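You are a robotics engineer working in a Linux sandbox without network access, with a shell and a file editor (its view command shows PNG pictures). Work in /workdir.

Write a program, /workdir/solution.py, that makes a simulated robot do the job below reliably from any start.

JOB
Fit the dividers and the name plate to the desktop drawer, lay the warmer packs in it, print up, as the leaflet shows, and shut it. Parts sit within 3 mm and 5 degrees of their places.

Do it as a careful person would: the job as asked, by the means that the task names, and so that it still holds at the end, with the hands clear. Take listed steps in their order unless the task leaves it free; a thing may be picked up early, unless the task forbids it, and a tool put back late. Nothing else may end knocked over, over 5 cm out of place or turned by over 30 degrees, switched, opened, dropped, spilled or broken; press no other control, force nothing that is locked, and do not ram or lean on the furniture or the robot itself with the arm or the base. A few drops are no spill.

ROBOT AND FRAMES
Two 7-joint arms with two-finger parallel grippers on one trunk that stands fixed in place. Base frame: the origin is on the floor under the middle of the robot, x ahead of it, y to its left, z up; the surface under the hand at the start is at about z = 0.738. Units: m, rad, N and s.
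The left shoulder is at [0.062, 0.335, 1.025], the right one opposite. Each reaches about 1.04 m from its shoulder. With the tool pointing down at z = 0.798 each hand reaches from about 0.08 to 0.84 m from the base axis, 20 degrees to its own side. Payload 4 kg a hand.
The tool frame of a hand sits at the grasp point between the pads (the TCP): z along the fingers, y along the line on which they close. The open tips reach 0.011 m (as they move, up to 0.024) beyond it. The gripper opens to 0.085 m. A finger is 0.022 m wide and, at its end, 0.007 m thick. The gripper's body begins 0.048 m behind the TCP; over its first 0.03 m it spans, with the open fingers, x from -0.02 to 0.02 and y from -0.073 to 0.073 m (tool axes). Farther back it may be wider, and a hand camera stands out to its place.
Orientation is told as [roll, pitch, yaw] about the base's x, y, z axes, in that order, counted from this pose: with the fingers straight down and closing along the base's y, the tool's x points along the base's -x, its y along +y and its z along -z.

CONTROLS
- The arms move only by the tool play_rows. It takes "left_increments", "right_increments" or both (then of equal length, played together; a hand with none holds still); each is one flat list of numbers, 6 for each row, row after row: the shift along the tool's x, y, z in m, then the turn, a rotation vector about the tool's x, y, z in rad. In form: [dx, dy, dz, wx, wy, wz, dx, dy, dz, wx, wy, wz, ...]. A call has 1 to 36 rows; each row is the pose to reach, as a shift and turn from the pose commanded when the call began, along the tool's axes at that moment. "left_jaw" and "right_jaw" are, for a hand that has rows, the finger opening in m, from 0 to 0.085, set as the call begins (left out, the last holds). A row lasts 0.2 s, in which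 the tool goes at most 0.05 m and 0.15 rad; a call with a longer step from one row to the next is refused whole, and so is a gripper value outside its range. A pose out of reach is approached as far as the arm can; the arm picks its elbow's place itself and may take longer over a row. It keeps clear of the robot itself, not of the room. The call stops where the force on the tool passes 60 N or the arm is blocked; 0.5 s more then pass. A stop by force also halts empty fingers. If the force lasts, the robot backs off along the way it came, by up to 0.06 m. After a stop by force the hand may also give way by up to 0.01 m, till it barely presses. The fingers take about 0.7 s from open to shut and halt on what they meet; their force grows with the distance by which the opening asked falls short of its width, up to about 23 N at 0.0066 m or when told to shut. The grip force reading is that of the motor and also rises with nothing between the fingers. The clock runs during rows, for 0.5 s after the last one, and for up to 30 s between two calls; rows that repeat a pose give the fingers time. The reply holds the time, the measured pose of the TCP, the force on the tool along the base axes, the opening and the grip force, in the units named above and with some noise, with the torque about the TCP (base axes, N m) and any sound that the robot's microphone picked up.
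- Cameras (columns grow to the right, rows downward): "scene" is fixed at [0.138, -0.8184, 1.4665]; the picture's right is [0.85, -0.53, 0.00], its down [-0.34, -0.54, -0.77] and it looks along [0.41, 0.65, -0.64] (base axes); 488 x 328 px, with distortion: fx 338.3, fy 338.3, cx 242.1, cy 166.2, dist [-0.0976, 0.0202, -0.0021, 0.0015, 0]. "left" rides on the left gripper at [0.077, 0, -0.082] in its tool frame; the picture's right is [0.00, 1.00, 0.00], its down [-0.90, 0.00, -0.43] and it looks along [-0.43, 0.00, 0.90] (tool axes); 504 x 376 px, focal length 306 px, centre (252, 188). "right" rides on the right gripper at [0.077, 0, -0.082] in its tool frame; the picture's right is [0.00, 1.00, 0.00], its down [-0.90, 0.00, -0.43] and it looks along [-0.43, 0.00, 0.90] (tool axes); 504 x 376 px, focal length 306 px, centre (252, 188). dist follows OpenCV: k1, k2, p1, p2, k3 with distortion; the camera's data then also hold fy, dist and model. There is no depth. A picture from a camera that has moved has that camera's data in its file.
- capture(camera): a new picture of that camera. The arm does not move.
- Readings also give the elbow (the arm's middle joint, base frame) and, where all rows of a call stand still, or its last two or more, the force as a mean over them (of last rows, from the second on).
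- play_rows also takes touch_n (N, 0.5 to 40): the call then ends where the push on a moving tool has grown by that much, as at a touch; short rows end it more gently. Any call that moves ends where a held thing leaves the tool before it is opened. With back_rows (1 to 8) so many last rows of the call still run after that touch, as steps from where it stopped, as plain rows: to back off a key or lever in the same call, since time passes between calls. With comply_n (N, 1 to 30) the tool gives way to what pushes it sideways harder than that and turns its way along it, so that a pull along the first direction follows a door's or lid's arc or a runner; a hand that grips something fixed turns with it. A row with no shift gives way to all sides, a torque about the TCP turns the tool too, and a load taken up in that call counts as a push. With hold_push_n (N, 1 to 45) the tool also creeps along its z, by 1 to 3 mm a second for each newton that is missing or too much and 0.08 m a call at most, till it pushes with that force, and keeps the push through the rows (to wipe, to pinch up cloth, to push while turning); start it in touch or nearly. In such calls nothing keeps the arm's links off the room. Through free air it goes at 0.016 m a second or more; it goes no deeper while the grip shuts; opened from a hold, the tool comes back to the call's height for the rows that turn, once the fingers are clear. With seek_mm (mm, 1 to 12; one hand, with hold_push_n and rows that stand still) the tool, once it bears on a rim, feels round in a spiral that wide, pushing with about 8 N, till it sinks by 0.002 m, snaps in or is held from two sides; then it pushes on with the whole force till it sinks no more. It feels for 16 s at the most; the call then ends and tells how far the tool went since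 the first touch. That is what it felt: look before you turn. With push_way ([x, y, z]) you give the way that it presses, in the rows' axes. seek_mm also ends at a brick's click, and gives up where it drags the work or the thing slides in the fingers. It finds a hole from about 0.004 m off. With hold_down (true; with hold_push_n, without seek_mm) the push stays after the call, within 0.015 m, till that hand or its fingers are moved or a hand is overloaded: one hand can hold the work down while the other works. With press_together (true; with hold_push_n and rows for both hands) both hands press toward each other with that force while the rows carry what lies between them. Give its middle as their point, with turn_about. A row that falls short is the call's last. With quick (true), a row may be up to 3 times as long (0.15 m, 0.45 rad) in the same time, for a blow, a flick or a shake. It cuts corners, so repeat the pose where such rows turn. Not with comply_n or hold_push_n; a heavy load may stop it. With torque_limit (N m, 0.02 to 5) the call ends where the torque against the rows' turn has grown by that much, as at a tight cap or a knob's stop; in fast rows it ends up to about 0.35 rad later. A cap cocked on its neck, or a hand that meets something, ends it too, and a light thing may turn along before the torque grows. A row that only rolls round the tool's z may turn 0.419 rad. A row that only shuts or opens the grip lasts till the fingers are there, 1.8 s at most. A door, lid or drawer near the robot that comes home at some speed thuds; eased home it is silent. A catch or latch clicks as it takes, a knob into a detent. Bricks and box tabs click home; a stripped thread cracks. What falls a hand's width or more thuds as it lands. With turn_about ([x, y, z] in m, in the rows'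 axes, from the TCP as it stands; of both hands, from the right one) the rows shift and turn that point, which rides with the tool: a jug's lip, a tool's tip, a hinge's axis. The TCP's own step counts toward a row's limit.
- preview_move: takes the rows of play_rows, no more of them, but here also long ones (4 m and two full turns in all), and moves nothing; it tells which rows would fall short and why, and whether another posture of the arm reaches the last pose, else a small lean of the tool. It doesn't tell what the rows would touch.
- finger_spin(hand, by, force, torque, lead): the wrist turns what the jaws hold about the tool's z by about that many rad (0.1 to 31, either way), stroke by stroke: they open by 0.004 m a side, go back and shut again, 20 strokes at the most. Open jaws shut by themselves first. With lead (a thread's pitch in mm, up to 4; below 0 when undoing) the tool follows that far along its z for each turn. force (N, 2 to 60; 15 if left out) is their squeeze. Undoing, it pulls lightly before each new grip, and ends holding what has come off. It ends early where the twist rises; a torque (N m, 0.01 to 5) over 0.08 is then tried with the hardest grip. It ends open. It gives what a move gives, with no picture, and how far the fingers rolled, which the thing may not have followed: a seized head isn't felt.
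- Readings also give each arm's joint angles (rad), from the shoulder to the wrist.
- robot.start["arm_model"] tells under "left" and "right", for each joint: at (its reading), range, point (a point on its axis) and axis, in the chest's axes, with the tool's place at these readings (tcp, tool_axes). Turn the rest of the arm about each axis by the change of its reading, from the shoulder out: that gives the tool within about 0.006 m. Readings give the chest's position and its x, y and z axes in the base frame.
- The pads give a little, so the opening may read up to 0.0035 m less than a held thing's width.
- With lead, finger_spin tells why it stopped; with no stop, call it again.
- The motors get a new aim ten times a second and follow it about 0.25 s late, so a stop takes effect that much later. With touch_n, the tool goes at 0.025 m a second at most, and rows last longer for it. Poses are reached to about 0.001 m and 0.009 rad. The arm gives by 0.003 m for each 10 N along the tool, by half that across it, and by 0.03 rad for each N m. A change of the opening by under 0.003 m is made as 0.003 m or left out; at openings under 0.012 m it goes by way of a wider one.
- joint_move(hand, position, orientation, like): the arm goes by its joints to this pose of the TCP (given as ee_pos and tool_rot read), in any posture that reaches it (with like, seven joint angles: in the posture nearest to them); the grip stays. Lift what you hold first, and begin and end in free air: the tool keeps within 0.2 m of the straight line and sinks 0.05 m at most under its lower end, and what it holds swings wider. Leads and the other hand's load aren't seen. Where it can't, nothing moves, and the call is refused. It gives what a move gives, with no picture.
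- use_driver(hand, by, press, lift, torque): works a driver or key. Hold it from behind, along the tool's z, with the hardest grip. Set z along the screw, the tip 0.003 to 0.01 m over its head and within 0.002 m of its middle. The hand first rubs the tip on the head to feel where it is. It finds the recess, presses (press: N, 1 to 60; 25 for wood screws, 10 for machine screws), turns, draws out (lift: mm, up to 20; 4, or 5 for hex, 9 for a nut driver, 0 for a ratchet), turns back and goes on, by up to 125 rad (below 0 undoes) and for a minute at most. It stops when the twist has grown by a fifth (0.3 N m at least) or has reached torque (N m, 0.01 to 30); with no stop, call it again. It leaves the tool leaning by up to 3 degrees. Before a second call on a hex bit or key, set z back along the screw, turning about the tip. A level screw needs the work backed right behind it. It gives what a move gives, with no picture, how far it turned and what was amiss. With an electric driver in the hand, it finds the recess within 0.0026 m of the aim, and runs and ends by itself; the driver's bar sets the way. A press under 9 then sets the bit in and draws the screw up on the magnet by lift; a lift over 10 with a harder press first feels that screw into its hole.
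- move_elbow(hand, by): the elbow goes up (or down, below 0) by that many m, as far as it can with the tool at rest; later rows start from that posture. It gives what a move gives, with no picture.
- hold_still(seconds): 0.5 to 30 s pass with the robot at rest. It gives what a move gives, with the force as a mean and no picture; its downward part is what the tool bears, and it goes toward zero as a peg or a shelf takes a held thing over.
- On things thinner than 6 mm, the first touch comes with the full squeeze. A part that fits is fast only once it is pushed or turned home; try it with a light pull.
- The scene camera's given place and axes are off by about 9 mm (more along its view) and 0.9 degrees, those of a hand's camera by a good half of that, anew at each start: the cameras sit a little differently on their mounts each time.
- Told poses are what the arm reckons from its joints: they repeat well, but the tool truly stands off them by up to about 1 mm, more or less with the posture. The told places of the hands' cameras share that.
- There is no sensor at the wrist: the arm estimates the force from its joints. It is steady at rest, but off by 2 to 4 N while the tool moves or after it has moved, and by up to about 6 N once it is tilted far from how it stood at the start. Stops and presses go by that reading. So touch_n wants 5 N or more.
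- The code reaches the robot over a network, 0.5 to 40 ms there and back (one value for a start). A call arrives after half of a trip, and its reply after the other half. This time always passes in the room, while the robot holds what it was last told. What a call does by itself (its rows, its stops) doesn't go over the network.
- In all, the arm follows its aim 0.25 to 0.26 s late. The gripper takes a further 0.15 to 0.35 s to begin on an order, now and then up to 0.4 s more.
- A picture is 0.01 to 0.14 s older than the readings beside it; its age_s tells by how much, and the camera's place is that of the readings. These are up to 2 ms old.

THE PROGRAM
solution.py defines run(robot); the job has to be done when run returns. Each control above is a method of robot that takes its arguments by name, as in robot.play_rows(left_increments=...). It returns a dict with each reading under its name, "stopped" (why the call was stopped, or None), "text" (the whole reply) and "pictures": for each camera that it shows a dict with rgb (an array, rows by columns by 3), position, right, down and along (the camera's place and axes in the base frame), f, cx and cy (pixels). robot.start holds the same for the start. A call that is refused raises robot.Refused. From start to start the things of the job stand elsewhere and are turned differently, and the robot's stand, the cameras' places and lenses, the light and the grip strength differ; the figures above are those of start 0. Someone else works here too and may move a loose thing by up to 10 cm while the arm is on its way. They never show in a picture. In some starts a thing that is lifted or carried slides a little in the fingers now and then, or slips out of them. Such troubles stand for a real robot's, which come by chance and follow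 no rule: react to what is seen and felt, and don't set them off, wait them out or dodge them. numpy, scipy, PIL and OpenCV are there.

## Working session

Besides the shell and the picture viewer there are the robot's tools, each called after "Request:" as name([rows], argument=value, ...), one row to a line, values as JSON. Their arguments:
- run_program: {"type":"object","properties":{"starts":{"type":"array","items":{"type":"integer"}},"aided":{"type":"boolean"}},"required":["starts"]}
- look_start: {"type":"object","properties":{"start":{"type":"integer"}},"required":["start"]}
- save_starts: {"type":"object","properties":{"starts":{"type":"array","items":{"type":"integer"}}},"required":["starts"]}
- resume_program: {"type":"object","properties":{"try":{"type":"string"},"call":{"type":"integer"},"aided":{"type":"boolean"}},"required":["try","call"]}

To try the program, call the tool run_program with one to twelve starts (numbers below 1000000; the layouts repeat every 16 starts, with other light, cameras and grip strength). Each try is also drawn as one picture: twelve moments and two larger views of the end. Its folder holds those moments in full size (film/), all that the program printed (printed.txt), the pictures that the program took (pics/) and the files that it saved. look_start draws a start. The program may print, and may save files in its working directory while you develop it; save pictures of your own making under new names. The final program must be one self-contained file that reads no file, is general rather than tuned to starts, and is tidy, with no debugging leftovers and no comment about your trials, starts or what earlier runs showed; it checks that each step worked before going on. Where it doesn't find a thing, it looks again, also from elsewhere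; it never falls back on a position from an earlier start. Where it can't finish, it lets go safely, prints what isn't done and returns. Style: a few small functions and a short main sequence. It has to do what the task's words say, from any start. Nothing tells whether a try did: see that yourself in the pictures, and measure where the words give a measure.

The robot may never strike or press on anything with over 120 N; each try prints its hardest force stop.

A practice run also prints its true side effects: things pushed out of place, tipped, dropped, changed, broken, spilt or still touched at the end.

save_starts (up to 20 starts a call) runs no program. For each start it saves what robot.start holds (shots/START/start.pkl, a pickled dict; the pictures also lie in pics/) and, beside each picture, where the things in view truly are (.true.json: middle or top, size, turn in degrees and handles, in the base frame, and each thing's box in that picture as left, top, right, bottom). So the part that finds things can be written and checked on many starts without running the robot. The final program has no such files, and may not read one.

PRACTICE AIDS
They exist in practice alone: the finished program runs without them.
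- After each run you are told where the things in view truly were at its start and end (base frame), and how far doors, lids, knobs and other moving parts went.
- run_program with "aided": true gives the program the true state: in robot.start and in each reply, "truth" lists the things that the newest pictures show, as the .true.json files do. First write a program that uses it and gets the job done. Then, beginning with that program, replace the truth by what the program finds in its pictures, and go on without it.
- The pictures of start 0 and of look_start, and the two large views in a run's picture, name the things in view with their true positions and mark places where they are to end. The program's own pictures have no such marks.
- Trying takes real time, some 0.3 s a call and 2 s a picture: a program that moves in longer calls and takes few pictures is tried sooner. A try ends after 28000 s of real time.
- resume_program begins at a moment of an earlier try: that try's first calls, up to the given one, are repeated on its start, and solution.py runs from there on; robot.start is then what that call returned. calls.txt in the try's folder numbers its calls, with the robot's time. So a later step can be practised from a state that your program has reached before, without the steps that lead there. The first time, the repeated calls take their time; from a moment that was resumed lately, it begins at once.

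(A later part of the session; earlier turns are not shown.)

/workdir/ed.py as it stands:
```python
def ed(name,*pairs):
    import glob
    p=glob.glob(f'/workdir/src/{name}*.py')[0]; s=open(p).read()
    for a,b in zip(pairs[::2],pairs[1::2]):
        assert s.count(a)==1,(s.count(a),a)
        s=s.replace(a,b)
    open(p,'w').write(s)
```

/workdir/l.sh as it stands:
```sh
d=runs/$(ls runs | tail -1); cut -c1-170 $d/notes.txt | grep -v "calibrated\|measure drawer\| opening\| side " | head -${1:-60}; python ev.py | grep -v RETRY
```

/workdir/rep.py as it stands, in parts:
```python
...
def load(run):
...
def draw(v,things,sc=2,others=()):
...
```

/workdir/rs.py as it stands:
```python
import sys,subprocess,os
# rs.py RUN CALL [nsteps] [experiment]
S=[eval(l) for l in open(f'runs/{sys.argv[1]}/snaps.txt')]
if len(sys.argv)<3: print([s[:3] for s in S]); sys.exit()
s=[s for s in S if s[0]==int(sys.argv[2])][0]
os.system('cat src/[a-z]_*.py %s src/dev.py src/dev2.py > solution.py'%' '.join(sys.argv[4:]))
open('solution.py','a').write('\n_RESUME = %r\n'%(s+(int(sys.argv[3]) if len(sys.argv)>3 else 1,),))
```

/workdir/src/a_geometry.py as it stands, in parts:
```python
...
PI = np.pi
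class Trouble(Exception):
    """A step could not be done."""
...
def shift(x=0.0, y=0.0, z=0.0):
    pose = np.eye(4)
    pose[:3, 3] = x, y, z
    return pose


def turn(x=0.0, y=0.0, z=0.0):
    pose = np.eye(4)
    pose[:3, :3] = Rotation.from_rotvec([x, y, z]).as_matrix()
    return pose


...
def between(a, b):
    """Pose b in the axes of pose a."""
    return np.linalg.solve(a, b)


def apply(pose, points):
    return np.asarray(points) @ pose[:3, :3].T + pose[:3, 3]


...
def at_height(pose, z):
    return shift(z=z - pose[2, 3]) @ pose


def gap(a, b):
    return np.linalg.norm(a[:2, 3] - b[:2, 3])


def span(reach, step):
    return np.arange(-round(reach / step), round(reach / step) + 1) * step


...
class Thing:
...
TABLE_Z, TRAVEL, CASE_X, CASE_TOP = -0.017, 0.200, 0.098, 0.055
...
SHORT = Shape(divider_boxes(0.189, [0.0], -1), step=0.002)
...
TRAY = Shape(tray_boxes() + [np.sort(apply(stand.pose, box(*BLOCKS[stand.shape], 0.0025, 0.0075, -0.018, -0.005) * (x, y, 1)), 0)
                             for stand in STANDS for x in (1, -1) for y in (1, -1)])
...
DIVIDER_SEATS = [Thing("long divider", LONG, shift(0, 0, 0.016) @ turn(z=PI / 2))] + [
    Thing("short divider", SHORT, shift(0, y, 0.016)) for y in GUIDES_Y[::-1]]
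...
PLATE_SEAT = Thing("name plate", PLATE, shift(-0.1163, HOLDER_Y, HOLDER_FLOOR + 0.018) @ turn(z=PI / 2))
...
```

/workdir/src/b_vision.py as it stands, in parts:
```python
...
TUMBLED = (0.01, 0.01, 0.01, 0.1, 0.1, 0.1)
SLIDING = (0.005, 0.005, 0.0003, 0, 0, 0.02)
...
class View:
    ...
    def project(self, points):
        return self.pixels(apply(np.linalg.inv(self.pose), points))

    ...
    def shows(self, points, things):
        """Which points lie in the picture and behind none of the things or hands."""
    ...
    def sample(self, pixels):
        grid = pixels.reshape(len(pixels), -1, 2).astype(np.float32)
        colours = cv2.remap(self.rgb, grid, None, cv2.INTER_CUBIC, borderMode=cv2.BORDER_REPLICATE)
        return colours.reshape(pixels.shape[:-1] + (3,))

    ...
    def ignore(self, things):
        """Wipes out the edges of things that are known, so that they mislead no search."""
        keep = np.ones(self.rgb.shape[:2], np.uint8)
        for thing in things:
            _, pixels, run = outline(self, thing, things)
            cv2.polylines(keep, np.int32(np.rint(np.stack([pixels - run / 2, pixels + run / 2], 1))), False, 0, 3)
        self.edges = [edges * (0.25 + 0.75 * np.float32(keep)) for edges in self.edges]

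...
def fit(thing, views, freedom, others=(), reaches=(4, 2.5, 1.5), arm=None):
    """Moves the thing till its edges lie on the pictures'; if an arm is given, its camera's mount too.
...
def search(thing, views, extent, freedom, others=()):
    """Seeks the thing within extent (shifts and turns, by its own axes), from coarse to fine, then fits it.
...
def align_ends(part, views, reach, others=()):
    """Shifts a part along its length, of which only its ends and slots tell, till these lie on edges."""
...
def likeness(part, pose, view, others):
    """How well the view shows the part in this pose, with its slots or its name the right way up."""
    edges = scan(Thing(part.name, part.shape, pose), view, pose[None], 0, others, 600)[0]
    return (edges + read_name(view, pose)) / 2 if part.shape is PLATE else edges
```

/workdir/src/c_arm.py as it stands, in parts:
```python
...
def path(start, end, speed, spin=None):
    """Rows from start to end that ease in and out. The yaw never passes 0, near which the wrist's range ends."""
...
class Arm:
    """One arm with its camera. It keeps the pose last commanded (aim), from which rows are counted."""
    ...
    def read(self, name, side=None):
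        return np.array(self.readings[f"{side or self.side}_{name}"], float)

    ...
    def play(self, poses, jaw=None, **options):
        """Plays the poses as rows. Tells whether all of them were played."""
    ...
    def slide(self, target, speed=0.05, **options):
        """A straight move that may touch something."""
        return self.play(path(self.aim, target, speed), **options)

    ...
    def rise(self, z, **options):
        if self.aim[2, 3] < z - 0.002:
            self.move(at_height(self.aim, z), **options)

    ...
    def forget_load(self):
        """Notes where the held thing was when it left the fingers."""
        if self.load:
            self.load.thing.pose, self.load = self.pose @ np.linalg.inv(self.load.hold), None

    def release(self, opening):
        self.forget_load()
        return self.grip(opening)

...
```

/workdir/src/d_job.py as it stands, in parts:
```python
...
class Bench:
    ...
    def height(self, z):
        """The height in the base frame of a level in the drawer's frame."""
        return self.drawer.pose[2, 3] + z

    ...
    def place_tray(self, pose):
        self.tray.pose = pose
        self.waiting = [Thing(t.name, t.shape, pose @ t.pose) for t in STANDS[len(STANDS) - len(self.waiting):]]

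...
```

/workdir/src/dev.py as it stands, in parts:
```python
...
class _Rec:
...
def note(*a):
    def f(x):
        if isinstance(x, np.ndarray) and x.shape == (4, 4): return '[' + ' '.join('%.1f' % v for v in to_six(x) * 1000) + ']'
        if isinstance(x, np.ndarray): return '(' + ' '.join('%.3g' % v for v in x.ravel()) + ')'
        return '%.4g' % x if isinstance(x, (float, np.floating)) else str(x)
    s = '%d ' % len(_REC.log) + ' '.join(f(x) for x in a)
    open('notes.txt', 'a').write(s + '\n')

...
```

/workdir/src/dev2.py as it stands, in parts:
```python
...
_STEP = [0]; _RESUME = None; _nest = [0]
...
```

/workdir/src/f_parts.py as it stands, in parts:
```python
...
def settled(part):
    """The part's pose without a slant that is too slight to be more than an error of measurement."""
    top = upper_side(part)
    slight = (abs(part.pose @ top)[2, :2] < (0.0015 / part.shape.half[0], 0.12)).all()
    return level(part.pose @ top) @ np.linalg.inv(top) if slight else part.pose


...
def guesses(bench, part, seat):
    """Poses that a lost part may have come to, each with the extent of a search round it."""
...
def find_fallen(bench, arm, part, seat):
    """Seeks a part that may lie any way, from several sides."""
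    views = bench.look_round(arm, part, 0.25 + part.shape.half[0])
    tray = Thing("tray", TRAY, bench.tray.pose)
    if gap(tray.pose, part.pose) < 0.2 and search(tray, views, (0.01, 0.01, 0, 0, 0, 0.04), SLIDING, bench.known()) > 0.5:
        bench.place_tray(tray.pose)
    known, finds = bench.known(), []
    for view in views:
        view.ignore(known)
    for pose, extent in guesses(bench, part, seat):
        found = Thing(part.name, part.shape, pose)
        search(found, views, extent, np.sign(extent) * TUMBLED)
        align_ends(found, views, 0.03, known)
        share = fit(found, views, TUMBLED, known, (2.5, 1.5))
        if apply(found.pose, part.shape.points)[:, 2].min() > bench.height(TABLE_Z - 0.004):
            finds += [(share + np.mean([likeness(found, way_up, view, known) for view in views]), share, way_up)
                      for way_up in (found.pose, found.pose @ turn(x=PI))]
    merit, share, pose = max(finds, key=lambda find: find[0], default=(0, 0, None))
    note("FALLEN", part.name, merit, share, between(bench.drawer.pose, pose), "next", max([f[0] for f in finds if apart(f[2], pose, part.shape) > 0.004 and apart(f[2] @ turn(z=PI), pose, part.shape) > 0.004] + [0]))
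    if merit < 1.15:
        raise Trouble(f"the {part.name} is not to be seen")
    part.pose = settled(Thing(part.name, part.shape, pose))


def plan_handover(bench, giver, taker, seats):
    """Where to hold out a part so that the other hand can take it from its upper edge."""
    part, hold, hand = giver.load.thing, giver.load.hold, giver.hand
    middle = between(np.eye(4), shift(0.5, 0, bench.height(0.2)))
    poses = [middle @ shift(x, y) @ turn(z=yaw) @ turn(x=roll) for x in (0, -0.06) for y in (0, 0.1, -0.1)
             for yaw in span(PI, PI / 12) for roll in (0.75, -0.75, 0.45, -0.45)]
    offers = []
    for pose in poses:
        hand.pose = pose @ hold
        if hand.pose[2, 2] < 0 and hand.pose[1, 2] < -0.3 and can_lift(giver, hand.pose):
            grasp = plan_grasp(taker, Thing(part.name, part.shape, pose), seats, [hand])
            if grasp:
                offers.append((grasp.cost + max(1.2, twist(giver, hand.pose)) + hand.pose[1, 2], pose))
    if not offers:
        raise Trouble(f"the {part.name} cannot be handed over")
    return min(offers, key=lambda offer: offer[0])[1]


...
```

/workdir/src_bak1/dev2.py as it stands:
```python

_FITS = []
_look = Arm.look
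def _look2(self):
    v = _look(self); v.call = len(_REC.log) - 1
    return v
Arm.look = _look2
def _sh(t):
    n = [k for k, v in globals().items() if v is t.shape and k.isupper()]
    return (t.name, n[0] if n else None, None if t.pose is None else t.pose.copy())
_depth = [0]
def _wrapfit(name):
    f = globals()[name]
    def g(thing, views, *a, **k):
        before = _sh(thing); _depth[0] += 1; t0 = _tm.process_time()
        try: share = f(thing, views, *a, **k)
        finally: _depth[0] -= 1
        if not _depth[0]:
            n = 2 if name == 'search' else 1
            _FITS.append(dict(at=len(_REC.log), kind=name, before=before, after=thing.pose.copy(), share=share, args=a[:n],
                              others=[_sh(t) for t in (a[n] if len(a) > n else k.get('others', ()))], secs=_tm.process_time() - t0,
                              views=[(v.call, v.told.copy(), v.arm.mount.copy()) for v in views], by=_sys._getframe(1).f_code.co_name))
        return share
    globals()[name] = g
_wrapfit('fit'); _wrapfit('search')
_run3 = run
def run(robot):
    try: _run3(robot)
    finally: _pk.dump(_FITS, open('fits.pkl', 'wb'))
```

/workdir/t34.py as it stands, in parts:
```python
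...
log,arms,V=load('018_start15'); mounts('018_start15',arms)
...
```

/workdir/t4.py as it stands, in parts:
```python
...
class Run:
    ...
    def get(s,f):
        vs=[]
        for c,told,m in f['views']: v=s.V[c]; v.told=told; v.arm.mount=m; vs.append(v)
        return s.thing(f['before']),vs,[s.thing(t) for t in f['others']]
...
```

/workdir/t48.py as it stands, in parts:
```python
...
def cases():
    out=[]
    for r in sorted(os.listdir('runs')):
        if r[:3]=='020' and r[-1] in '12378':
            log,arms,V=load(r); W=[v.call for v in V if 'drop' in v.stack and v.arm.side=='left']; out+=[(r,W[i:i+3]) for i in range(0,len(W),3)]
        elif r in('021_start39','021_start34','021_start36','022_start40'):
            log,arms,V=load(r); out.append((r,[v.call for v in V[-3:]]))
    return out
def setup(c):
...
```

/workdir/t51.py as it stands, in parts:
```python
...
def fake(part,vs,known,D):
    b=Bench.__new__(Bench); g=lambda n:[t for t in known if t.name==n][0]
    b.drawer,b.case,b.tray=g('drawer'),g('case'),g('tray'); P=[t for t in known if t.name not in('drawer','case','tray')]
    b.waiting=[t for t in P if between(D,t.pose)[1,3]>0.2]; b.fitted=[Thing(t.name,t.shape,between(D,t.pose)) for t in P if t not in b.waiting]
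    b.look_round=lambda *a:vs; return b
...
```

```bash
cd /workdir && cat > t52.py <<'E'
from t51 import *
def face(part,pose,view,known):
    side=np.sign(between(pose,view.pose)[1,3]); h=part.shape.half
    x,z=np.meshgrid(np.linspace(-h[0]+.0015,h[0]-.0015,60),np.linspace(-h[2]+.0015,h[2]-.0015,14))
    P=np.c_[x.ravel(),np.full(x.size,side*h[1]),z.ravel()]
    b=part.shape.boxes; P=P[((P[:,None,0]>b[:,0,0]+.001)&(P[:,None,0]<b[:,1,0]-.001)&(P[:,None,2]>=b[:,0,2])&(P[:,None,2]<=b[:,1,2])).any(1)]
    P=apply(pose,P); P=P[view.shows(P,known)]
    if len(P)<20: return np.nan
    c=np.log(np.maximum(view.sample(view.project(P)),0)+20); d=np.linalg.norm(c-np.median(c,0),axis=1)
    return np.mean(d<0.15)
def one(c):
    if isinstance(c[1],list):
        part,vs,known,D=setup(c); part.pose=part.pose@shift(0.02*(part.shape is SHORT))
    else:
        R=Run(c[0]); F=[f for f in R.sel('find_fallen',c[1],c[1]) if f['before'][0]!='tray']; _,vs,known=R.get(F[1]); D=known[0].pose
        S=[eval(l) for l in open(f'runs/{c[0]}/snaps.txt')]; l=[s for s in S if s[0]<c[1]-1][-1][3]['loose']; part=Thing(l[1],globals()[l[2]],np.array(l[3][1]))
    bench=fake(part,vs,known,D); seat=(DIVIDER_SEATS+[PLATE_SEAT])[4-len(bench.waiting)]; views=vs
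    tray = Thing("tray", TRAY, bench.tray.pose)
    if gap(tray.pose, part.pose) < 0.2 and search(tray, views, (0.01, 0.01, 0, 0, 0, 0.04), SLIDING, bench.known()) > 0.5: bench.place_tray(tray.pose)
    known, finds = bench.known(), []
    raw=[v.edges for v in views]
    for view in views: view.ignore(known)
    ign=[v.edges for v in views]
    for pose, extent in guesses(bench, part, seat):
        found = Thing(part.name, part.shape, pose)
        search(found, views, extent, np.sign(extent) * TUMBLED)
        align_ends(found, views, 0.03, known)
        share = fit(found, views, TUMBLED, known, (2.5, 1.5))
        if apply(found.pose, part.shape.points)[:, 2].min() > bench.height(TABLE_Z - 0.004):
            for w in (found.pose, found.pose @ turn(x=PI)):
                l=np.mean([likeness(found, w, view, known) for view in views])
                for v,e in zip(views,raw): v.edges=e
                l2=np.mean([likeness(found, w, view, known) for view in views])
                for v,e in zip(views,ign): v.edges=e
                sh=fit(Thing(part.name,part.shape,w),views,np.zeros(6),known,[1.5])
                finds.append(dict(share=share,sh=sh,like=l,raw=l2,face=np.nanmean([face(found,w,v,known) for v in views]),err=err(found,vs),pose=between(D,w)))
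    return c,part.name,finds
if __name__=='__main__':
    C=pickle.load(open('my/cases.pkl','rb'))+[('023_start40',k) for k in(13,21,38)]
    pickle.dump(Pool(2).map(one,C,1),open('my/finds.pkl','wb'))
E
time OMP_NUM_THREADS=1 python t52.py 2>&1 | tail -5
cat > t53.py <<'E'
import pickle,numpy as np
np.set_printoptions(suppress=True,linewidth=200,precision=1)
A=pickle.load(open('my/finds.pkl','rb'))
for c,n,F in A:
    good=[f for f in F if np.linalg.norm(f['err'])<3.5]; bad=[f for f in F if not np.linalg.norm(f['err'])<3.5]
    m=lambda f:f['share']+f['like']
    s=lambda f:'%.2f %.2f %.2f %.2f f%.2f %s'%(f['share'],f['sh'],f['like'],f['raw'],f['face'],f['err'])
    print(c[0],np.ravel(c[1])[0],n[:5],'|',s(max(good,key=m)) if good else None,'|',s(max(bad,key=m)) if bad else None)
E
python t53.py
```

```text
/workdir/t52.py:36: RuntimeWarning: Mean of empty slice
  finds.append(dict(share=share,sh=sh,like=l,raw=l2,face=np.nanmean([face(found,w,v,known) for v in views]),err=err(found,vs),pose=between(D,w)))
/workdir/t52.py:36: RuntimeWarning: Mean of empty slice
  finds.append(dict(share=share,sh=sh,like=l,raw=l2,face=np.nanmean([face(found,w,v,known) for v in views]),err=err(found,vs),pose=between(D,w)))
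020_start1 112 short | 0.96 0.96 0.64 0.72 f0.65 [-0.8 -0.2 -0.2] | 0.58 0.58 0.37 0.43 f0.34 [ 40.3 -63.5  63.1]
020_start1 131 short | 0.99 1.00 0.74 0.82 f0.68 [ 0.4  0.6 -0.6] | 0.62 0.78 0.66 0.66 f0.83 [ 14.7 -19.5  15.9]
020_start2 57 long  | 0.91 0.90 0.54 0.68 f0.73 [ 0.6 -0.5 -0.9] | 0.55 0.56 0.33 0.34 f0.43 [-87.2 -51.7  50.6]
020_start2 77 short | 0.58 0.62 0.32 0.40 f0.63 [0.6 0.5 2.2] | 0.80 0.80 0.48 0.63 f0.84 [-10.1  48.9 -18. ]
020_start2 97 short | 0.78 0.77 0.54 0.56 f0.38 [ 0.1  0.3 -0. ] | 0.79 0.79 0.43 0.64 f0.82 [-12.6 -49.1  17.8]
020_start2 117 short | 0.92 0.93 0.60 0.61 f0.67 [ 1.1 -2.  -1.7] | 0.61 0.00 0.63 0.70 f0.53 [100.8  -1.6 109.1]
020_start3 140 short | 0.91 0.91 0.46 0.49 f0.84 [ 0.3  1.3 -0.8] | 0.64 0.75 0.43 0.46 f0.81 [-3.8 -0.4  0.8]
020_start7 87 short | 0.96 0.96 0.65 0.78 f0.85 [1.1 0.6 0.6] | 0.66 0.65 0.49 0.71 f0.75 [129.6  10.8  49.7]
020_start7 107 short | 0.94 0.94 0.65 0.76 f0.86 [1.2 1.2 0.5] | 0.50 0.49 0.41 0.47 f0.43 [-118.4   84.1   55. ]
020_start7 127 short | 0.94 0.94 0.71 0.81 f0.78 [0.7 1.4 0.3] | 0.59 0.61 0.51 0.56 f0.71 [  4.4 -18.1 -13.6]
020_start8 86 short | 0.86 0.91 0.59 0.67 f0.79 [-0.1 -0.7 -0.8] | 0.66 0.83 0.67 0.71 f0.50 [116.1  33.3  91.4]
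020_start8 106 short | 0.89 0.91 0.73 0.81 f0.91 [ 0.3  0.1 -0.8] | 0.64 0.52 0.49 0.53 f0.37 [119.2  42.7  84.6]
020_start8 126 short | 0.95 0.95 0.59 0.69 f0.85 [1.  1.  0.4] | 0.68 0.61 0.66 0.73 f0.66 [124.6 -26.3  99.4]
021_start34 438 name  | 0.99 0.99 0.75 0.80 f0.82 [ 0.4 -0.5 -0.3] | 0.75 0.75 0.32 0.34 f0.62 [-78.3 -10.8   2.6]
021_start36 434 name  | 1.00 1.00 0.75 0.83 f0.83 [ 0.4 -0.1 -0.1] | 0.69 0.70 0.38 0.42 f0.51 [-13.4  30.2   3.4]
021_start39 97 short | None | 0.89 0.87 0.73 0.80 f0.42 [-1.5 -1.9  4.2]
022_start40 123 short | None | 0.84 0.83 0.55 0.55 f0.81 [ 0.1 -0.6  7.6]
023_start40 13 short | 0.32 0.32 0.21 0.26 f0.61 [ 3.1  0.7 -1.3] | 0.87 0.86 0.57 0.57 f0.83 [-0.2  0.2  6.6]
023_start40 21 short | None | 0.83 0.82 0.58 0.59 f0.82 [0.1 0.7 6.7]
023_start40 38 short | 0.92 0.91 0.47 0.68 f0.68 [-0.6 -0.2  0.1] | 0.79 0.77 0.41 0.57 f0.63 [ 5.8 13.3 -0.1]
real	3m6.819s
user	5m56.588s
sys	0m8.000s
```

```bash
cd /workdir && cat > t54.py <<'E'
from t51 import *
A=pickle.load(open('my/finds.pkl','rb'))
def one(a):
    c,n,F=a
    if isinstance(c[1],list):
        part,vs,known,D=setup(c)
    else:
        R=Run(c[0]); G=[f for f in R.sel('find_fallen',c[1],c[1]) if f['before'][0]!='tray']; part,vs,known=R.get(G[1]); D=known[0].pose
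    bench=fake(part,vs,known,D); views=vs
    tray = Thing("tray", TRAY, bench.tray.pose)
    if gap(tray.pose, part.pose) < 0.2 and search(tray, views, (0.01, 0.01, 0, 0, 0, 0.04), SLIDING, bench.known()) > 0.5: bench.place_tray(tray.pose)
    known=bench.known()
    for view in views: view.ignore(known)
    f=max(F,key=lambda f:f['share']+f['like']); out=[]
    for dz in span(0.009,0.003):
        t=Thing(n,part.shape,D@f['pose']@shift(z=dz)); s=fit(t,views,TUMBLED,known,(2.5,1.5))
        out.append((s,np.mean([likeness(t,t.pose,v,known) for v in views]),err(t,vs)))
    b=max(out,key=lambda o:o[0])
    print(c[0],np.ravel(c[1])[0],'%.2f %.2f'%(f['share'],f['like']),f['err'],'-> %.2f %.2f'%b[:2],b[2],np.array([o[0] for o in out]))
if __name__=='__main__': Pool(2).map(one,A,1)
E
time OMP_NUM_THREADS=1 python t54.py
```

```text
020_start1 131 0.99 0.74 [ 0.42  0.59 -0.57] -> 0.99 0.74 [ 0.41  0.59 -0.58] [0.84 0.84 0.99 0.99 0.99 0.68 0.7 ]
020_start2 77 0.80 0.48 [-10.06  48.94 -18.02] -> 0.81 0.48 [ -9.85  48.95 -18.05] [0.32 0.34 0.75 0.81 0.8  0.37 0.32]
020_start2 117 0.92 0.60 [ 1.1  -1.97 -1.65] -> 0.93 0.54 [ 1.08 -1.58 -0.71] [0.31 0.38 0.93 0.92 0.93 0.57 0.53]
020_start7 87 0.96 0.65 [1.11 0.59 0.64] -> 0.96 0.64 [1.1  0.6  0.66] [0.41 0.48 0.96 0.96 0.96 0.56 0.52]
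020_start7 127 0.94 0.71 [0.71 1.36 0.32] -> 0.94 0.71 [0.7  1.36 0.32] [0.27 0.28 0.87 0.94 0.94 0.41 0.3 ]
020_start8 106 0.89 0.73 [ 0.29  0.11 -0.76] -> 0.97 0.73 [0.52 0.36 0.92] [0.46 0.48 0.97 0.96 0.96 0.32 0.28]
020_start8 126 0.95 0.59 [1.   1.04 0.37] -> 0.95 0.59 [1.01 1.04 0.37] [0.24 0.29 0.95 0.95 0.95 0.34 0.34]
021_start36 434 1.00 0.75 [ 0.39 -0.1  -0.14] -> 1.00 0.75 [ 0.4  -0.11 -0.15] [0.55 0.67 1.   1.   1.   0.82 0.55]
022_start40 123 0.84 0.55 [ 0.11 -0.6   7.59] -> 0.94 0.41 [ 0.35  0.18 -0.38] [0.94 0.93 0.83 0.83 0.83 0.56 0.38]
023_start40 21 0.83 0.58 [0.06 0.69 6.73] -> 0.93 0.42 [-0.16 -0.31 -0.25] [0.93 0.92 0.65 0.83 0.82 0.47 0.45]
020_start1 112 0.96 0.64 [-0.78 -0.2  -0.21] -> 0.96 0.64 [-0.77 -0.2  -0.21] [0.68 0.57 0.96 0.96 0.96 0.62 0.7 ]
020_start2 57 0.91 0.54 [ 0.55 -0.53 -0.87] -> 0.91 0.54 [ 0.55 -0.53 -0.87] [0.3  0.35 0.85 0.91 0.78 0.42 0.28]
020_start2 97 0.78 0.54 [ 0.07  0.27 -0.03] -> 0.89 0.55 [ 0.26  1.64 -0.25] [0.58 0.64 0.77 0.78 0.89 0.73 0.72]
020_start3 140 0.91 0.46 [ 0.31  1.28 -0.8 ] -> 0.92 0.46 [ 0.33  1.3  -0.81] [0.42 0.48 0.88 0.91 0.92 0.55 0.53]
020_start7 107 0.94 0.65 [1.2  1.18 0.46] -> 0.94 0.65 [1.21 1.18 0.46] [0.32 0.28 0.93 0.94 0.94 0.38 0.36]
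020_start8 86 0.86 0.59 [-0.15 -0.66 -0.77] -> 0.92 0.59 [0.07 0.69 0.8 ] [0.44 0.36 0.92 0.91 0.89 0.47 0.38]
021_start34 438 0.99 0.75 [ 0.38 -0.52 -0.34] -> 0.99 0.75 [ 0.38 -0.54 -0.32] [0.48 0.58 0.99 0.99 0.99 0.73 0.66]
021_start39 97 0.89 0.73 [-1.51 -1.86  4.23] -> 0.89 0.73 [-1.51 -1.86  4.22] [0.72 0.71 0.87 0.89 0.89 0.82 0.67]
023_start40 13 0.87 0.57 [-0.16  0.21  6.64] -> 0.95 0.41 [-0.28 -0.31 -0.45] [0.95 0.95 0.77 0.87 0.86 0.58 0.51]
023_start40 38 0.92 0.47 [-0.56 -0.18  0.09] -> 0.91 0.47 [-0.57 -0.2   0.08] [0.33 0.37 0.86 0.91 0.91 0.75 0.75]
real	0m15.807s
user	0m29.853s
sys	0m0.724s
```

```bash
cd /workdir && python - <<'E'
from ed import ed
ed('f_','''    part.pose = settled(Thing(part.name, part.shape, pose))
''','''    trials = [Thing(part.name, part.shape, pose @ shift(z=z)) for z in span(0.009, 0.003)]      # it may be a shadow's edge
    part.pose = settled(max(trials, key=lambda trial: fit(trial, views, TUMBLED, known, (2.5, 1.5))))
''','''    middle = between(np.eye(4), shift(0.5, 0, bench.height(0.2)))
    poses = [middle @ shift(x, y) @ turn(z=yaw) @ turn(x=roll) for x in (0, -0.06) for y in (0, 0.1, -0.1)
''','''    poses = [shift(x, y, bench.height(0.2)) @ turn(z=yaw) @ turn(x=roll) for x in (0.5, 0.44) for y in (0, 0.1, -0.1)
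''')
E
python rs.py 022_start40 112 1
```

```text
(no output)
```

Request:
resume_program(try="022_start40", call=112, aided=true)

```text
start 40: the program ran to its end; ended at 277 s after 36 calls; force stops 0; side effects: none; picture: runs/024_start40/film.png
truly, at the start (base frame, m): long divider middle [0.576, 0.434, 0.759], turned 10.0 degrees; short divider middle [0.491, 0.454, 0.759], turned 10.0 degrees; short divider middle [0.485, 0.489, 0.759], turned 10.0 degrees; short divider middle [0.479, 0.523, 0.759], turned 10.0 degrees; name plate middle [0.629, 0.535, 0.761], turned -80.0 degrees; foot warmer pack middle [0.531, -0.139, 0.753], turned -76.0 degrees; foot warmer pack middle [0.637, -0.209, 0.753], turned -77.0 degrees; foot warmer pack middle [0.728, -0.192, 0.753], turned 104.0 degrees; foot warmer pack middle [0.802, -0.088, 0.753], turned -75.0 degrees; hand warmer pack middle [0.547, -0.226, 0.753], turned -83.0 degrees; hand warmer pack middle [0.621, -0.122, 0.753], turned 99.0 degrees; hand warmer pack middle [0.712, -0.105, 0.753], turned -82.0 degrees; hand warmer pack middle [0.818, -0.175, 0.753], turned -81.0 degrees; desktop drawer middle [0.535, 0.151, 0.765], slid to 0.1892 (shut 0.0, open 0.2); divider tray middle [0.566, 0.493, 0.746], turned -80.0 degrees; desktop drawer unit middle [0.76, 0.198, 0.773], turned -78.0 degrees
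truly, at the end (base frame, m): long divider middle [0.559, 0.157, 0.77], turned -78.0 degrees; short divider middle [0.541, 0.245, 0.77], turned 12.0 degrees; short divider middle [0.559, 0.157, 0.77], turned 12.0 degrees; short divider middle [0.479, 0.522, 0.759], turned 10.0 degrees; name plate middle [0.629, 0.534, 0.761], turned -80.0 degrees; foot warmer pack middle [0.531, -0.139, 0.753], turned -76.0 degrees; foot warmer pack middle [0.637, -0.209, 0.753], turned -77.0 degrees; foot warmer pack middle [0.728, -0.192, 0.753], turned 104.0 degrees; foot warmer pack middle [0.802, -0.088, 0.753], turned -75.0 degrees; hand warmer pack middle [0.547, -0.226, 0.753], turned -83.0 degrees; hand warmer pack middle [0.621, -0.122, 0.753], turned 99.0 degrees; hand warmer pack middle [0.712, -0.105, 0.753], turned -82.0 degrees; hand warmer pack middle [0.818, -0.175, 0.753], turned -81.0 degrees; desktop drawer middle [0.524, 0.149, 0.765], slid to 0.2 (shut 0.0, open 0.2); desktop drawer unit middle [0.76, 0.198, 0.773], turned -78.0 degrees; divider tray middle [0.566, 0.492, 0.746], turned -80.0 degrees
truly, parts that move: desktop drawer slides from 0 (shut) to 200 (open) mm: 189.2 at the start, 189.2 to 200 on the way, 200 at the end
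```

```bash
cd /workdir && sh l.sh 70
```

```text
14 FALLEN short divider 1.264 0.7292 [0.9 -0.5 16.5 -10.8 2.5 -2.3] next 1.165
16 part 0.9873
16 located short divider [0.0 0.1 0.2 0.0 0.0 0.2] (-0 0 0) 0.018
18 part 0.9605
18 located short divider [0.0 -0.1 0.2 0.0 0.0 0.1] (-0 0 0) 0.018
21 grip 0.0041 (24) (0.7 -1.3 0.5) [0.4 -0.7 0.4 2.0 -2.0 -2.1]
29 in hand 0.9618 [2.4 -0.5 0.4 1.3 -3.0 -0.2]
32 entered 0.9486 [-0.3 0.1 0.6 -0.0 0.1 -0.0] [0.6 -0.4 -0.7 -1.7 -5.0 1.5] (-0.3 -0.6 0.8)
33 down [0.5 -0.0 0.8 -1.7 -3.0 1.5] (-1 0.9 4)
37 SEATED short divider 0.9254 [-0.2 0.1 0.6 6.9 -1.7 0.0]
024_start40 calls 37 placed 3 worst short divider [0.7 0.6 0.1] yaw 0 tilt 0 open 0.2000
```

View /workdir/runs/024_start40/film.png

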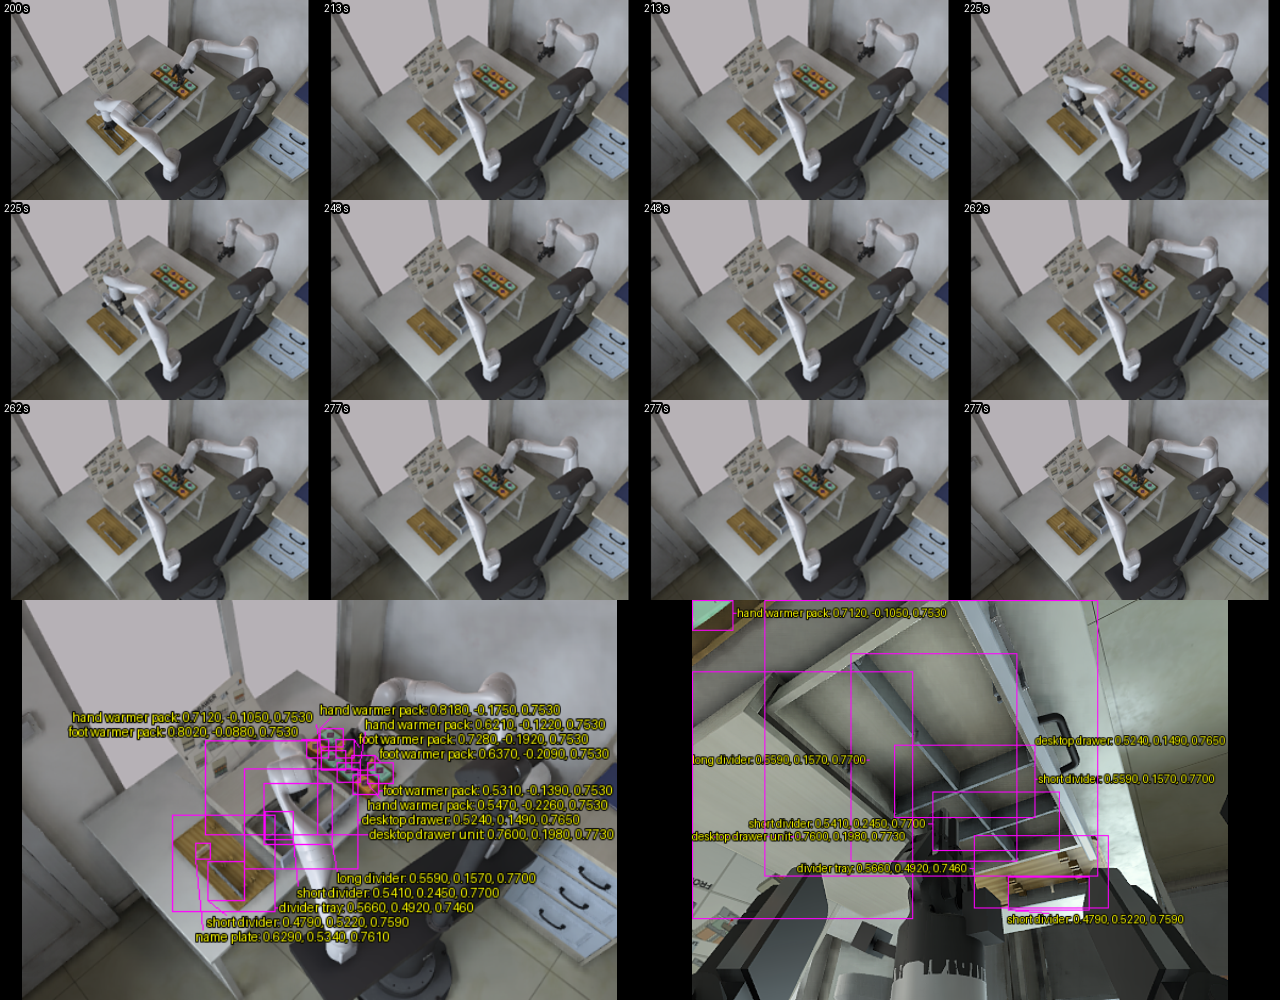

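```bash
cd /workdir && python rs.py 022_start40; sed -n 100,116p runs/022_start40/calls.txt | cut -c1-200; head -12 runs/024_start40/calls.txt | cut -c1-200;  head -8 runs/023_start40/calls.txt | cut -c1-200; tail -8 runs/022_start40/notes.txt | cut -c1-200
```

```text
[(0, 'step', 1), (25, 'step', 2), (68, 'step', 3), (96, 'step', 4), (112, 'let_go', 4), (115, 'step', 4), (119, 'let_go', 4)]
100 184.9 s capture
101 186.7 s play_rows
102 188.8 s play_rows
103 189.7 s play_rows
104 189.7 s capture
105 191.4 s play_rows
106 191.4 s capture
107 193.1 s play_rows
108 195.0 s play_rows
109 196.7 s play_rows
110 198.2 s play_rows
111 199.8 s play_rows
112 201.7 s play_rows
113 203.3 s play_rows
114 205.4 s play_rows
115 206.1 s play_rows
116 208.0 s play_rows
1 5.5 s play_rows
2 11.1 s play_rows
3 13.2 s play_rows
4 15.1 s play_rows
5 15.1 s capture
6 18.2 s play_rows
7 18.2 s capture
8 20.5 s play_rows
9 20.6 s capture
10 24.3 s play_rows
11 24.3 s capture
12 30.3 s play_rows
1 5.5 s play_rows
2 11.1 s play_rows
3 13.2 s play_rows
4 15.1 s play_rows
5 15.1 s capture
6 18.2 s play_rows
7 18.2 s capture
8 20.5 s play_rows
105 part 0.9822
105 located short divider [0.0 -0.5 0.1 0.0 0.0 0.4] (-0 0 0) 0.018
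107 part 0.9886
107 located short divider [-0.0 0.0 0.2 0.0 0.0 -1.7] (-0 0 0) 0.018
110 grip 0.0041 (24.4) (2.1 0.4 1.4)
113 RETRY fit_part it slipped out of the fingers
120 part 0.3263
120 RETRY fit_part the short divider is not in its stand
```

```bash
cd /workdir && python - <<'E'
from t31 import *
R=Run('024_start40')
ims=[]
for k in (5,7,9,11,13,15):
    v=R.V[k]; ims.append(draw(v,[],1)); print(k,[(t['name'],t['centre'],t['tilt']) for t in v.truth if 'short' in t['name']])
cv2.imwrite('my/d1.png',np.vstack([np.hstack(ims[:3]),np.hstack(ims[3:])]))
for i in range(1,5): print(i,R.log[i][3].split('>')[-4:],R.log[i][2]['left_ee_pos'],R.log[i][2]['left_opening'])
print(R.log[0][2]['text'][-400:])
E
```

```text
Traceback (most recent call last):
  File "<stdin>", line 5, in <module>
KeyError: 5
```

View /workdir/my/d1.png

```text
The path /workdir/my/d1.png does not exist. Please provide a valid path.
```

```bash
cd /workdir && python - <<'E'
from t31 import *
R=Run('024_start40')
ims=[]
for k in sorted(R.V)[:6]:
    v=R.V[k]; ims.append(draw(v,[],1)); print(k,[(t['name'],t['centre'],t['tilt']) for t in v.truth if 'short' in t['name']])
cv2.imwrite('my/d1.png',np.vstack([np.hstack(ims[:3]),np.hstack(ims[3:])]))
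for i in range(1,6): print(i,R.log[i][3].split('>')[-4:],R.log[i][2].get('left_ee_pos'),R.log[i][2].get('left_opening'))
print(R.log[0][2]['text'][-400:])
E
```

```text
7 [('short divider', [0.541, 0.245, 0.77], 0), ('short divider', [0.559, 0.156, 0.77], 0), ('short divider', [0.479, 0.522, 0.759], 0)]
9 [('short divider', [0.541, 0.245, 0.77], 0), ('short divider', [0.559, 0.156, 0.77], 0), ('short divider', [0.479, 0.522, 0.759], 0)]
11 [('short divider', [0.541, 0.245, 0.77], 0), ('short divider', [0.559, 0.156, 0.77], 0), ('short divider', [0.479, 0.522, 0.759], 0)]
13 [('short divider', [0.541, 0.245, 0.77], 0), ('short divider', [0.559, 0.156, 0.77], 0), ('short divider', [0.479, 0.522, 0.759], 0)]
15 [('short divider', [0.541, 0.245, 0.77], 0), ('short divider', [0.559, 0.156, 0.77], 0), ('short divider', [0.479, 0.522, 0.759], 0)]
17 [('short divider', [0.541, 0.245, 0.77], 0), ('short divider', [0.559, 0.156, 0.77], 0), ('short divider', [0.479, 0.522, 0.759], 0)]
1 ['let_go', 'release', 'grip', 'play'] [0.5791, 0.1603, 0.8706] 0.016
2 ['let_go', 'let_go', 'slide', 'play'] [0.5783, 0.1595, 0.9005] 0.016
3 ['let_go', 'let_go', 'slide', 'play'] [0.5778, 0.159, 0.9004] 0.016
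4 ['fit_part', 'park', 'move', 'play'] [0.5778, 0.159, 0.9006] 0.016
5 ['look_at', 'travel', 'move', 'play'] [0.4926, 0.1412, 0.973] 0.0847
-0.407, 1.257]
right_ft_force: [-0.1, 1.7, 3.7]
right_torque: [-0.23, 0.02, 0.13]
right_opening: 0.0853
right_grasp_force: 0.1
right_joint angles: [0.468, 0.372, 0.042, 1.592, -0.393, 0.93, -2.119]
right_elbow: [0.1989, -0.2662, 1.4169]
left joints allow a turn about the tool's z of: [4.363, -3.142]
chest position: [0.0, -0.0, 1.0248]
chest axes: [[1.0, 0.0, 0.0], [0.0, 1.0, 0.0], [0.0, 0.0, 1.0]]
```

View /workdir/my/d1.png

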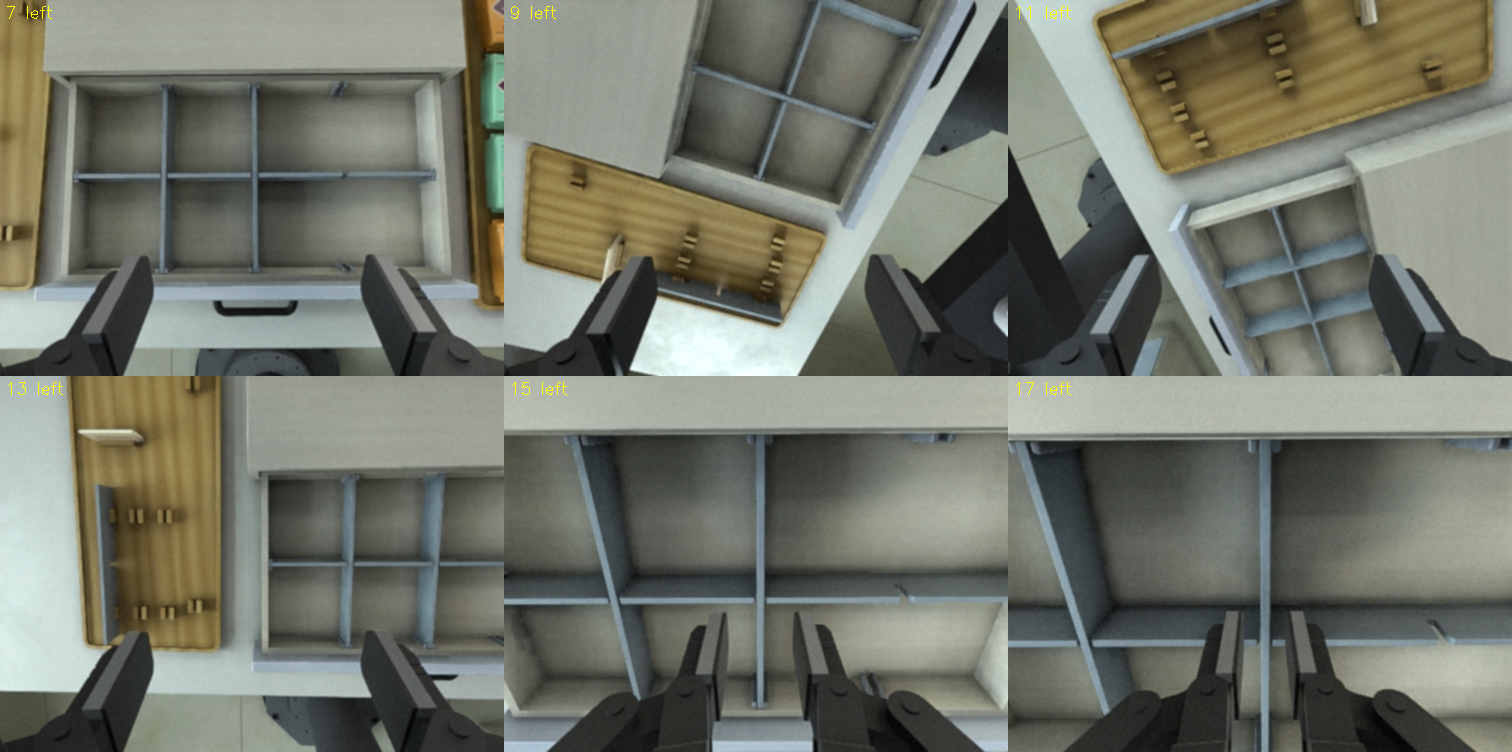

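```bash
cd /workdir && cat ex8.py; cat ed.py; sed -n 1,200p t31.py | grep -n "class Run" ; grep -n "class Run" -A16 *.py | head -40
```

```text
def run(robot):
    bench = Bench(robot); get_ready(bench); slide_drawer(bench, TRAVEL)
    rng = np.random.default_rng(int(abs(bench.drawer.pose[0,3])*1e6))
    def drop(arm, target, clear, speed, rise):
        if rise:
            arm.slide(at_height(arm.aim, arm.aim[2,3]+rng.uniform(0.3,1)*(clear-arm.aim[2,3]))); arm.release(arm.read("opening")+0.006)
        else:
            arm.rise(clear); rows = path(arm.aim, at_height(target, clear), speed); k = int(rng.uniform(0.25,0.95)*len(rows))
            arm.play(rows[:k-2]); 
            with contextlib.suppress(Trouble): arm.play(rows[k-2:k+2], arm.read("opening")+0.008)
        arm.taken_from = None
        p = between(bench.drawer.pose, arm.pose)[:3, 3] * [1, 1, 0]
        arm.rise(bench.height(0.14)); arm.grip(WIDE)
        for yaw, slant in ((PI, 0.1), (PI / 2, 0.45), (1.5 * PI, 0.45)):
            with contextlib.suppress(Trouble): bench.view_drawer(arm, p, 0.36, yaw, slant)
        note("DROPPED", p)
    k = rng.integers(0, 6)
    for i, seat in enumerate(DIVIDER_SEATS):
        if i < k: fit_part(bench, seat); continue
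        park(bench.right)
        arm, part = bench.left, bench.waiting.pop(0)
        grasp = take(bench, arm, part, both_ways(bench, seat), locate_in_stand)
        drop(arm, grasp.seat @ grasp.hold, (grasp.seat @ grasp.hold)[2, 3] + 0.08, 0.12, rng.random() < 0.4)
    if k >= 4:
        check_cells(bench)
        for seat in PACK_SEATS:
            bench.loose = None
            arm, pack = bench.right, seek_pack(bench, seat.name)
            grasp = take(bench, arm, pack, both_ways(bench, seat), locate_pack)
            drop(arm, grasp.seat @ grasp.hold, (grasp.seat @ grasp.hold)[2, 3] + 0.07, 0.15, False)
def ed(name,*pairs):
    import glob
    p=glob.glob(f'/workdir/src/{name}*.py')[0]; s=open(p).read()
    for a,b in zip(pairs[::2],pairs[1::2]):
        assert s.count(a)==1,(s.count(a),a)
        s=s.replace(a,b)
    open(p,'w').write(s)
t4.py:23:class Run:
t4.py-24-    def __init__(s,r):
t4.py-25-        s.name=r; s.log,s.arms,V=load(r); s.V={v.call:v for v in V}; s.fits=pickle.load(open(f'runs/{r}/fits.pkl','rb'))
t4.py-26-    def thing(s,t): return Thing(t[0],globals()[t[1]],t[2].copy())
t4.py-27-    def get(s,f):
t4.py-28-        vs=[]
t4.py-29-        for c,told,m in f['views']: v=s.V[c]; v.told=told; v.arm.mount=m; vs.append(v)
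t4.py-30-        return s.thing(f['before']),vs,[s.thing(t) for t in f['others']]
t4.py-31-    def sel(s,by,lo=0,hi=9999): return [f for f in s.fits if f['by']==by and lo<=f['at']<=hi]
t4.py-32-    def show(s,f,sc=1.5,crop=None,pose=None):
t4.py-33-        t,vs,o=s.get(f); t.pose=f['after'] if pose is None else pose; out=[]
t4.py-34-        for v in vs:
t4.py-35-            im=draw(v,[t],sc,o)
t4.py-36-            if crop:
t4.py-37-                c=(v.project(t.pose[:3,3])*sc).astype(int); h,w=im.shape[:2]; x=int(np.clip(c[0]-crop[0]//2,0,w-crop[0])); y=int(np.clip(c[1]-crop[1]//2,0,h-crop[1]))
t4.py-38-                im=im[y:y+crop[1],x:x+crop[0]].copy(); cv2.putText(im,f'{s.name[9:]} {v.call}',(5,36),0,0.55,(0,255,255),1)
t4.py-39-            out.append(im)
```

```bash
cd /workdir && cat > ex9.py <<'E'

# dev only: opens the fingers once per step while carrying, to exercise the recovery
_travel = Arm.travel; _dropped = set(); _SEED = 0; _ONLY = range(99); _LAST = 99; _RISE = 0.4
def _travel2(arm, target, clear, **o):
    import sys
    if not (arm.load and sys._getframe(1).f_code.co_name in ('fit_part', 'carry_pack')) or _STEP[0] in _dropped or _STEP[0] not in _ONLY:
        return _travel(arm, target, clear, **o)
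    _dropped.add(_STEP[0]); rng = np.random.default_rng(int(abs(target[0, 3]) * 1e3) + 1000 * _SEED + 77 * _STEP[0])
    if rng.random() < _RISE:
        z = arm.aim[2, 3] + rng.uniform(0.2, 1) * (clear - arm.aim[2, 3]); arm.slide(at_height(arm.aim, z)); note('DROP rise', z - arm.load.pick[2, 3])
        arm.release(arm.read("opening") + 0.006)
    else:
        arm.rise(clear); rows = path(arm.aim, at_height(target, clear), o['speed']); k = max(3, int(rng.uniform(0.2, 0.95) * len(rows)))
        arm.play(rows[:k - 2]); note('DROP travel', k / len(rows))
        with contextlib.suppress(Trouble): arm.play(rows[k - 2:k + 2], arm.read("opening") + 0.008)
        arm.forget_load()
    raise Trouble("dev drop")
Arm.travel = _travel2
_persist0 = persist
def persist(bench, step, *d):
    if _STEP[0] <= _LAST: return _persist0(bench, step, *d)
E
echo "_RISE=0" > cfg.py; python rs.py 022_start40 96 1 ex9.py cfg.py
```

```text
(no output)
```

Request:
resume_program(try="022_start40", call=96, aided=true)

```text
start 40: the program ran to its end; ended at 334 s after 76 calls; force stops 0; side effects: none; picture: runs/025_start40/film.png
truly, at the start (base frame, m): long divider middle [0.576, 0.434, 0.759], turned 10.0 degrees; short divider middle [0.491, 0.454, 0.759], turned 10.0 degrees; short divider middle [0.485, 0.489, 0.759], turned 10.0 degrees; short divider middle [0.479, 0.523, 0.759], turned 10.0 degrees; name plate middle [0.629, 0.535, 0.761], turned -80.0 degrees; foot warmer pack middle [0.531, -0.139, 0.753], turned -76.0 degrees; foot warmer pack middle [0.637, -0.209, 0.753], turned -77.0 degrees; foot warmer pack middle [0.728, -0.192, 0.753], turned 104.0 degrees; foot warmer pack middle [0.802, -0.088, 0.753], turned -75.0 degrees;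 hand warmer pack middle [0.547, -0.226, 0.753], turned -83.0 degrees; hand warmer pack middle [0.621, -0.122, 0.753], turned 99.0 degrees; hand warmer pack middle [0.712, -0.105, 0.753], turned -82.0 degrees; hand warmer pack middle [0.818, -0.175, 0.753], turned -81.0 degrees; desktop drawer middle [0.535, 0.151, 0.765], slid to 0.1892 (shut 0.0, open 0.2); divider tray middle [0.566, 0.493, 0.746], turned -80.0 degrees; desktop drawer unit middle [0.76, 0.198, 0.773], turned -78.0 degrees
truly, at the end (base frame, m): long divider middle [0.559, 0.157, 0.77], turned -78.0 degrees; short divider middle [0.541, 0.245, 0.77], turned 12.0 degrees; short divider middle [0.559, 0.157, 0.77], turned 12.0 degrees; short divider middle [0.479, 0.523, 0.759], turned 10.0 degrees; name plate middle [0.629, 0.535, 0.761], turned -80.0 degrees; foot warmer pack middle [0.531, -0.139, 0.753], turned -76.0 degrees; foot warmer pack middle [0.637, -0.209, 0.753], turned -77.0 degrees; foot warmer pack middle [0.728, -0.192, 0.753], turned 104.0 degrees; foot warmer pack middle [0.802, -0.088, 0.753], turned -75.0 degrees; hand warmer pack middle [0.547, -0.226, 0.753], turned -83.0 degrees; hand warmer pack middle [0.621, -0.122, 0.753], turned 99.0 degrees; hand warmer pack middle [0.712, -0.105, 0.753], turned -82.0 degrees; hand warmer pack middle [0.818, -0.175, 0.753], turned -81.0 degrees; desktop drawer middle [0.524, 0.149, 0.765], slid to 0.2 (shut 0.0, open 0.2); desktop drawer unit middle [0.76, 0.198, 0.773], turned -78.0 degrees; divider tray middle [0.566, 0.493, 0.746], turned -80.0 degrees
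truly, parts that move: desktop drawer slides from 0 (shut) to 200 (open) mm: 189.2 at the start, 189.2 to 200 on the way, 200 at the end
```

```bash
cd /workdir && sh l.sh 70
```

```text
4 part 1
7 part 0.9867
7 located short divider [-0.0 -0.1 0.2 0.0 0.0 -1.0] (-0 0 0) 0.018
9 part 0.977
9 located short divider [0.0 -0.0 0.2 0.0 0.0 -1.3] (-0 0 0) 0.018
12 grip 0.0041 (25.3) (0.3 -0.3 1.2) [0.1 0.7 -0.0 2.0 -0.0 -5.0]
16 DROP travel 0.3529
17 RETRY fit_part dev drop
30 FALLEN short divider 1.693 0.9445 [19.9 268.8 5.9 11.8 0.1 -20.5] next 1.312
33 part 0.9822
33 located short divider [-0.0 0.1 0.1 0.0 0.0 -1.5] (-0 0 0) 0.018
35 part 0.9885
35 located short divider [0.0 -0.2 0.2 0.0 0.0 -0.5] (-0 0 0) 0.018
38 grip 0.0041 (24.4) (1.3 0.2 0.5) [-0.2 0.3 -0.2 -3.0 6.0 1.1]
41 RETRY fit_part it slipped out of the fingers
53 FALLEN short divider 1.68 0.9291 [21.7 270.9 5.1 -52.2 2.2 -9.7] next 1.224
56 part 0.9763
56 located short divider [0.0 -0.4 0.1 0.0 0.0 -2.7] (-0 0 0) 0.018
58 part 0.9012
58 located short divider [0.0 0.1 -0.0 0.0 0.0 0.6] (-0 0 0) 0.018
61 grip 0.0041 (23.8) (1.2 -1.7 0.6) [-0.3 0.2 0.4 -4.0 -0.0 2.9]
69 in hand 0.9349 [0.2 -0.4 -1.2 1.6 -42.5 -0.8]
72 entered 0.9558 [-0.2 0.2 -0.1 0.0 0.8 0.0] [-0.3 0.3 -0.4 1.6 4.5 1.0] (1 -0.6 1.2)
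73 down [-0.2 0.3 0.2 -0.4 -0.5 1.1] (1.4 -1.7 1.2)
77 SEATED short divider 0.9356 [0.1 -0.0 0.8 4.6 1.1 -0.0]
025_start40 calls 77 placed 3 worst short divider [0.7 0.6 0.1] yaw 0 tilt 0 open 0.2000
   40 travel>rise>move: slip
```

```bash
cd /workdir && python - <<'E'
s=open('ex9.py').read()
s=s.replace("_RISE = 0.4","_RISE = 0.4; _TILT = 0; _FRAC = (0.2, 0.95)").replace("rng.uniform(0.2, 0.95)","rng.uniform(*_FRAC)")
s=s.replace("        arm.play(rows[:k - 2]); note","        rows = [r @ turn(x=_TILT * min(1, (i + 1) / max(k - 2, 4))) for i, r in enumerate(rows)]\n        arm.play(rows[:k - 2]); note")
open('ex9.py','w').write(s)
E
echo "_RISE=0; _TILT=0.25; _FRAC=(0.4,0.45)" > cfg.py; python rs.py 022_start40 96 1 ex9.py cfg.py
```

```text
(no output)
```

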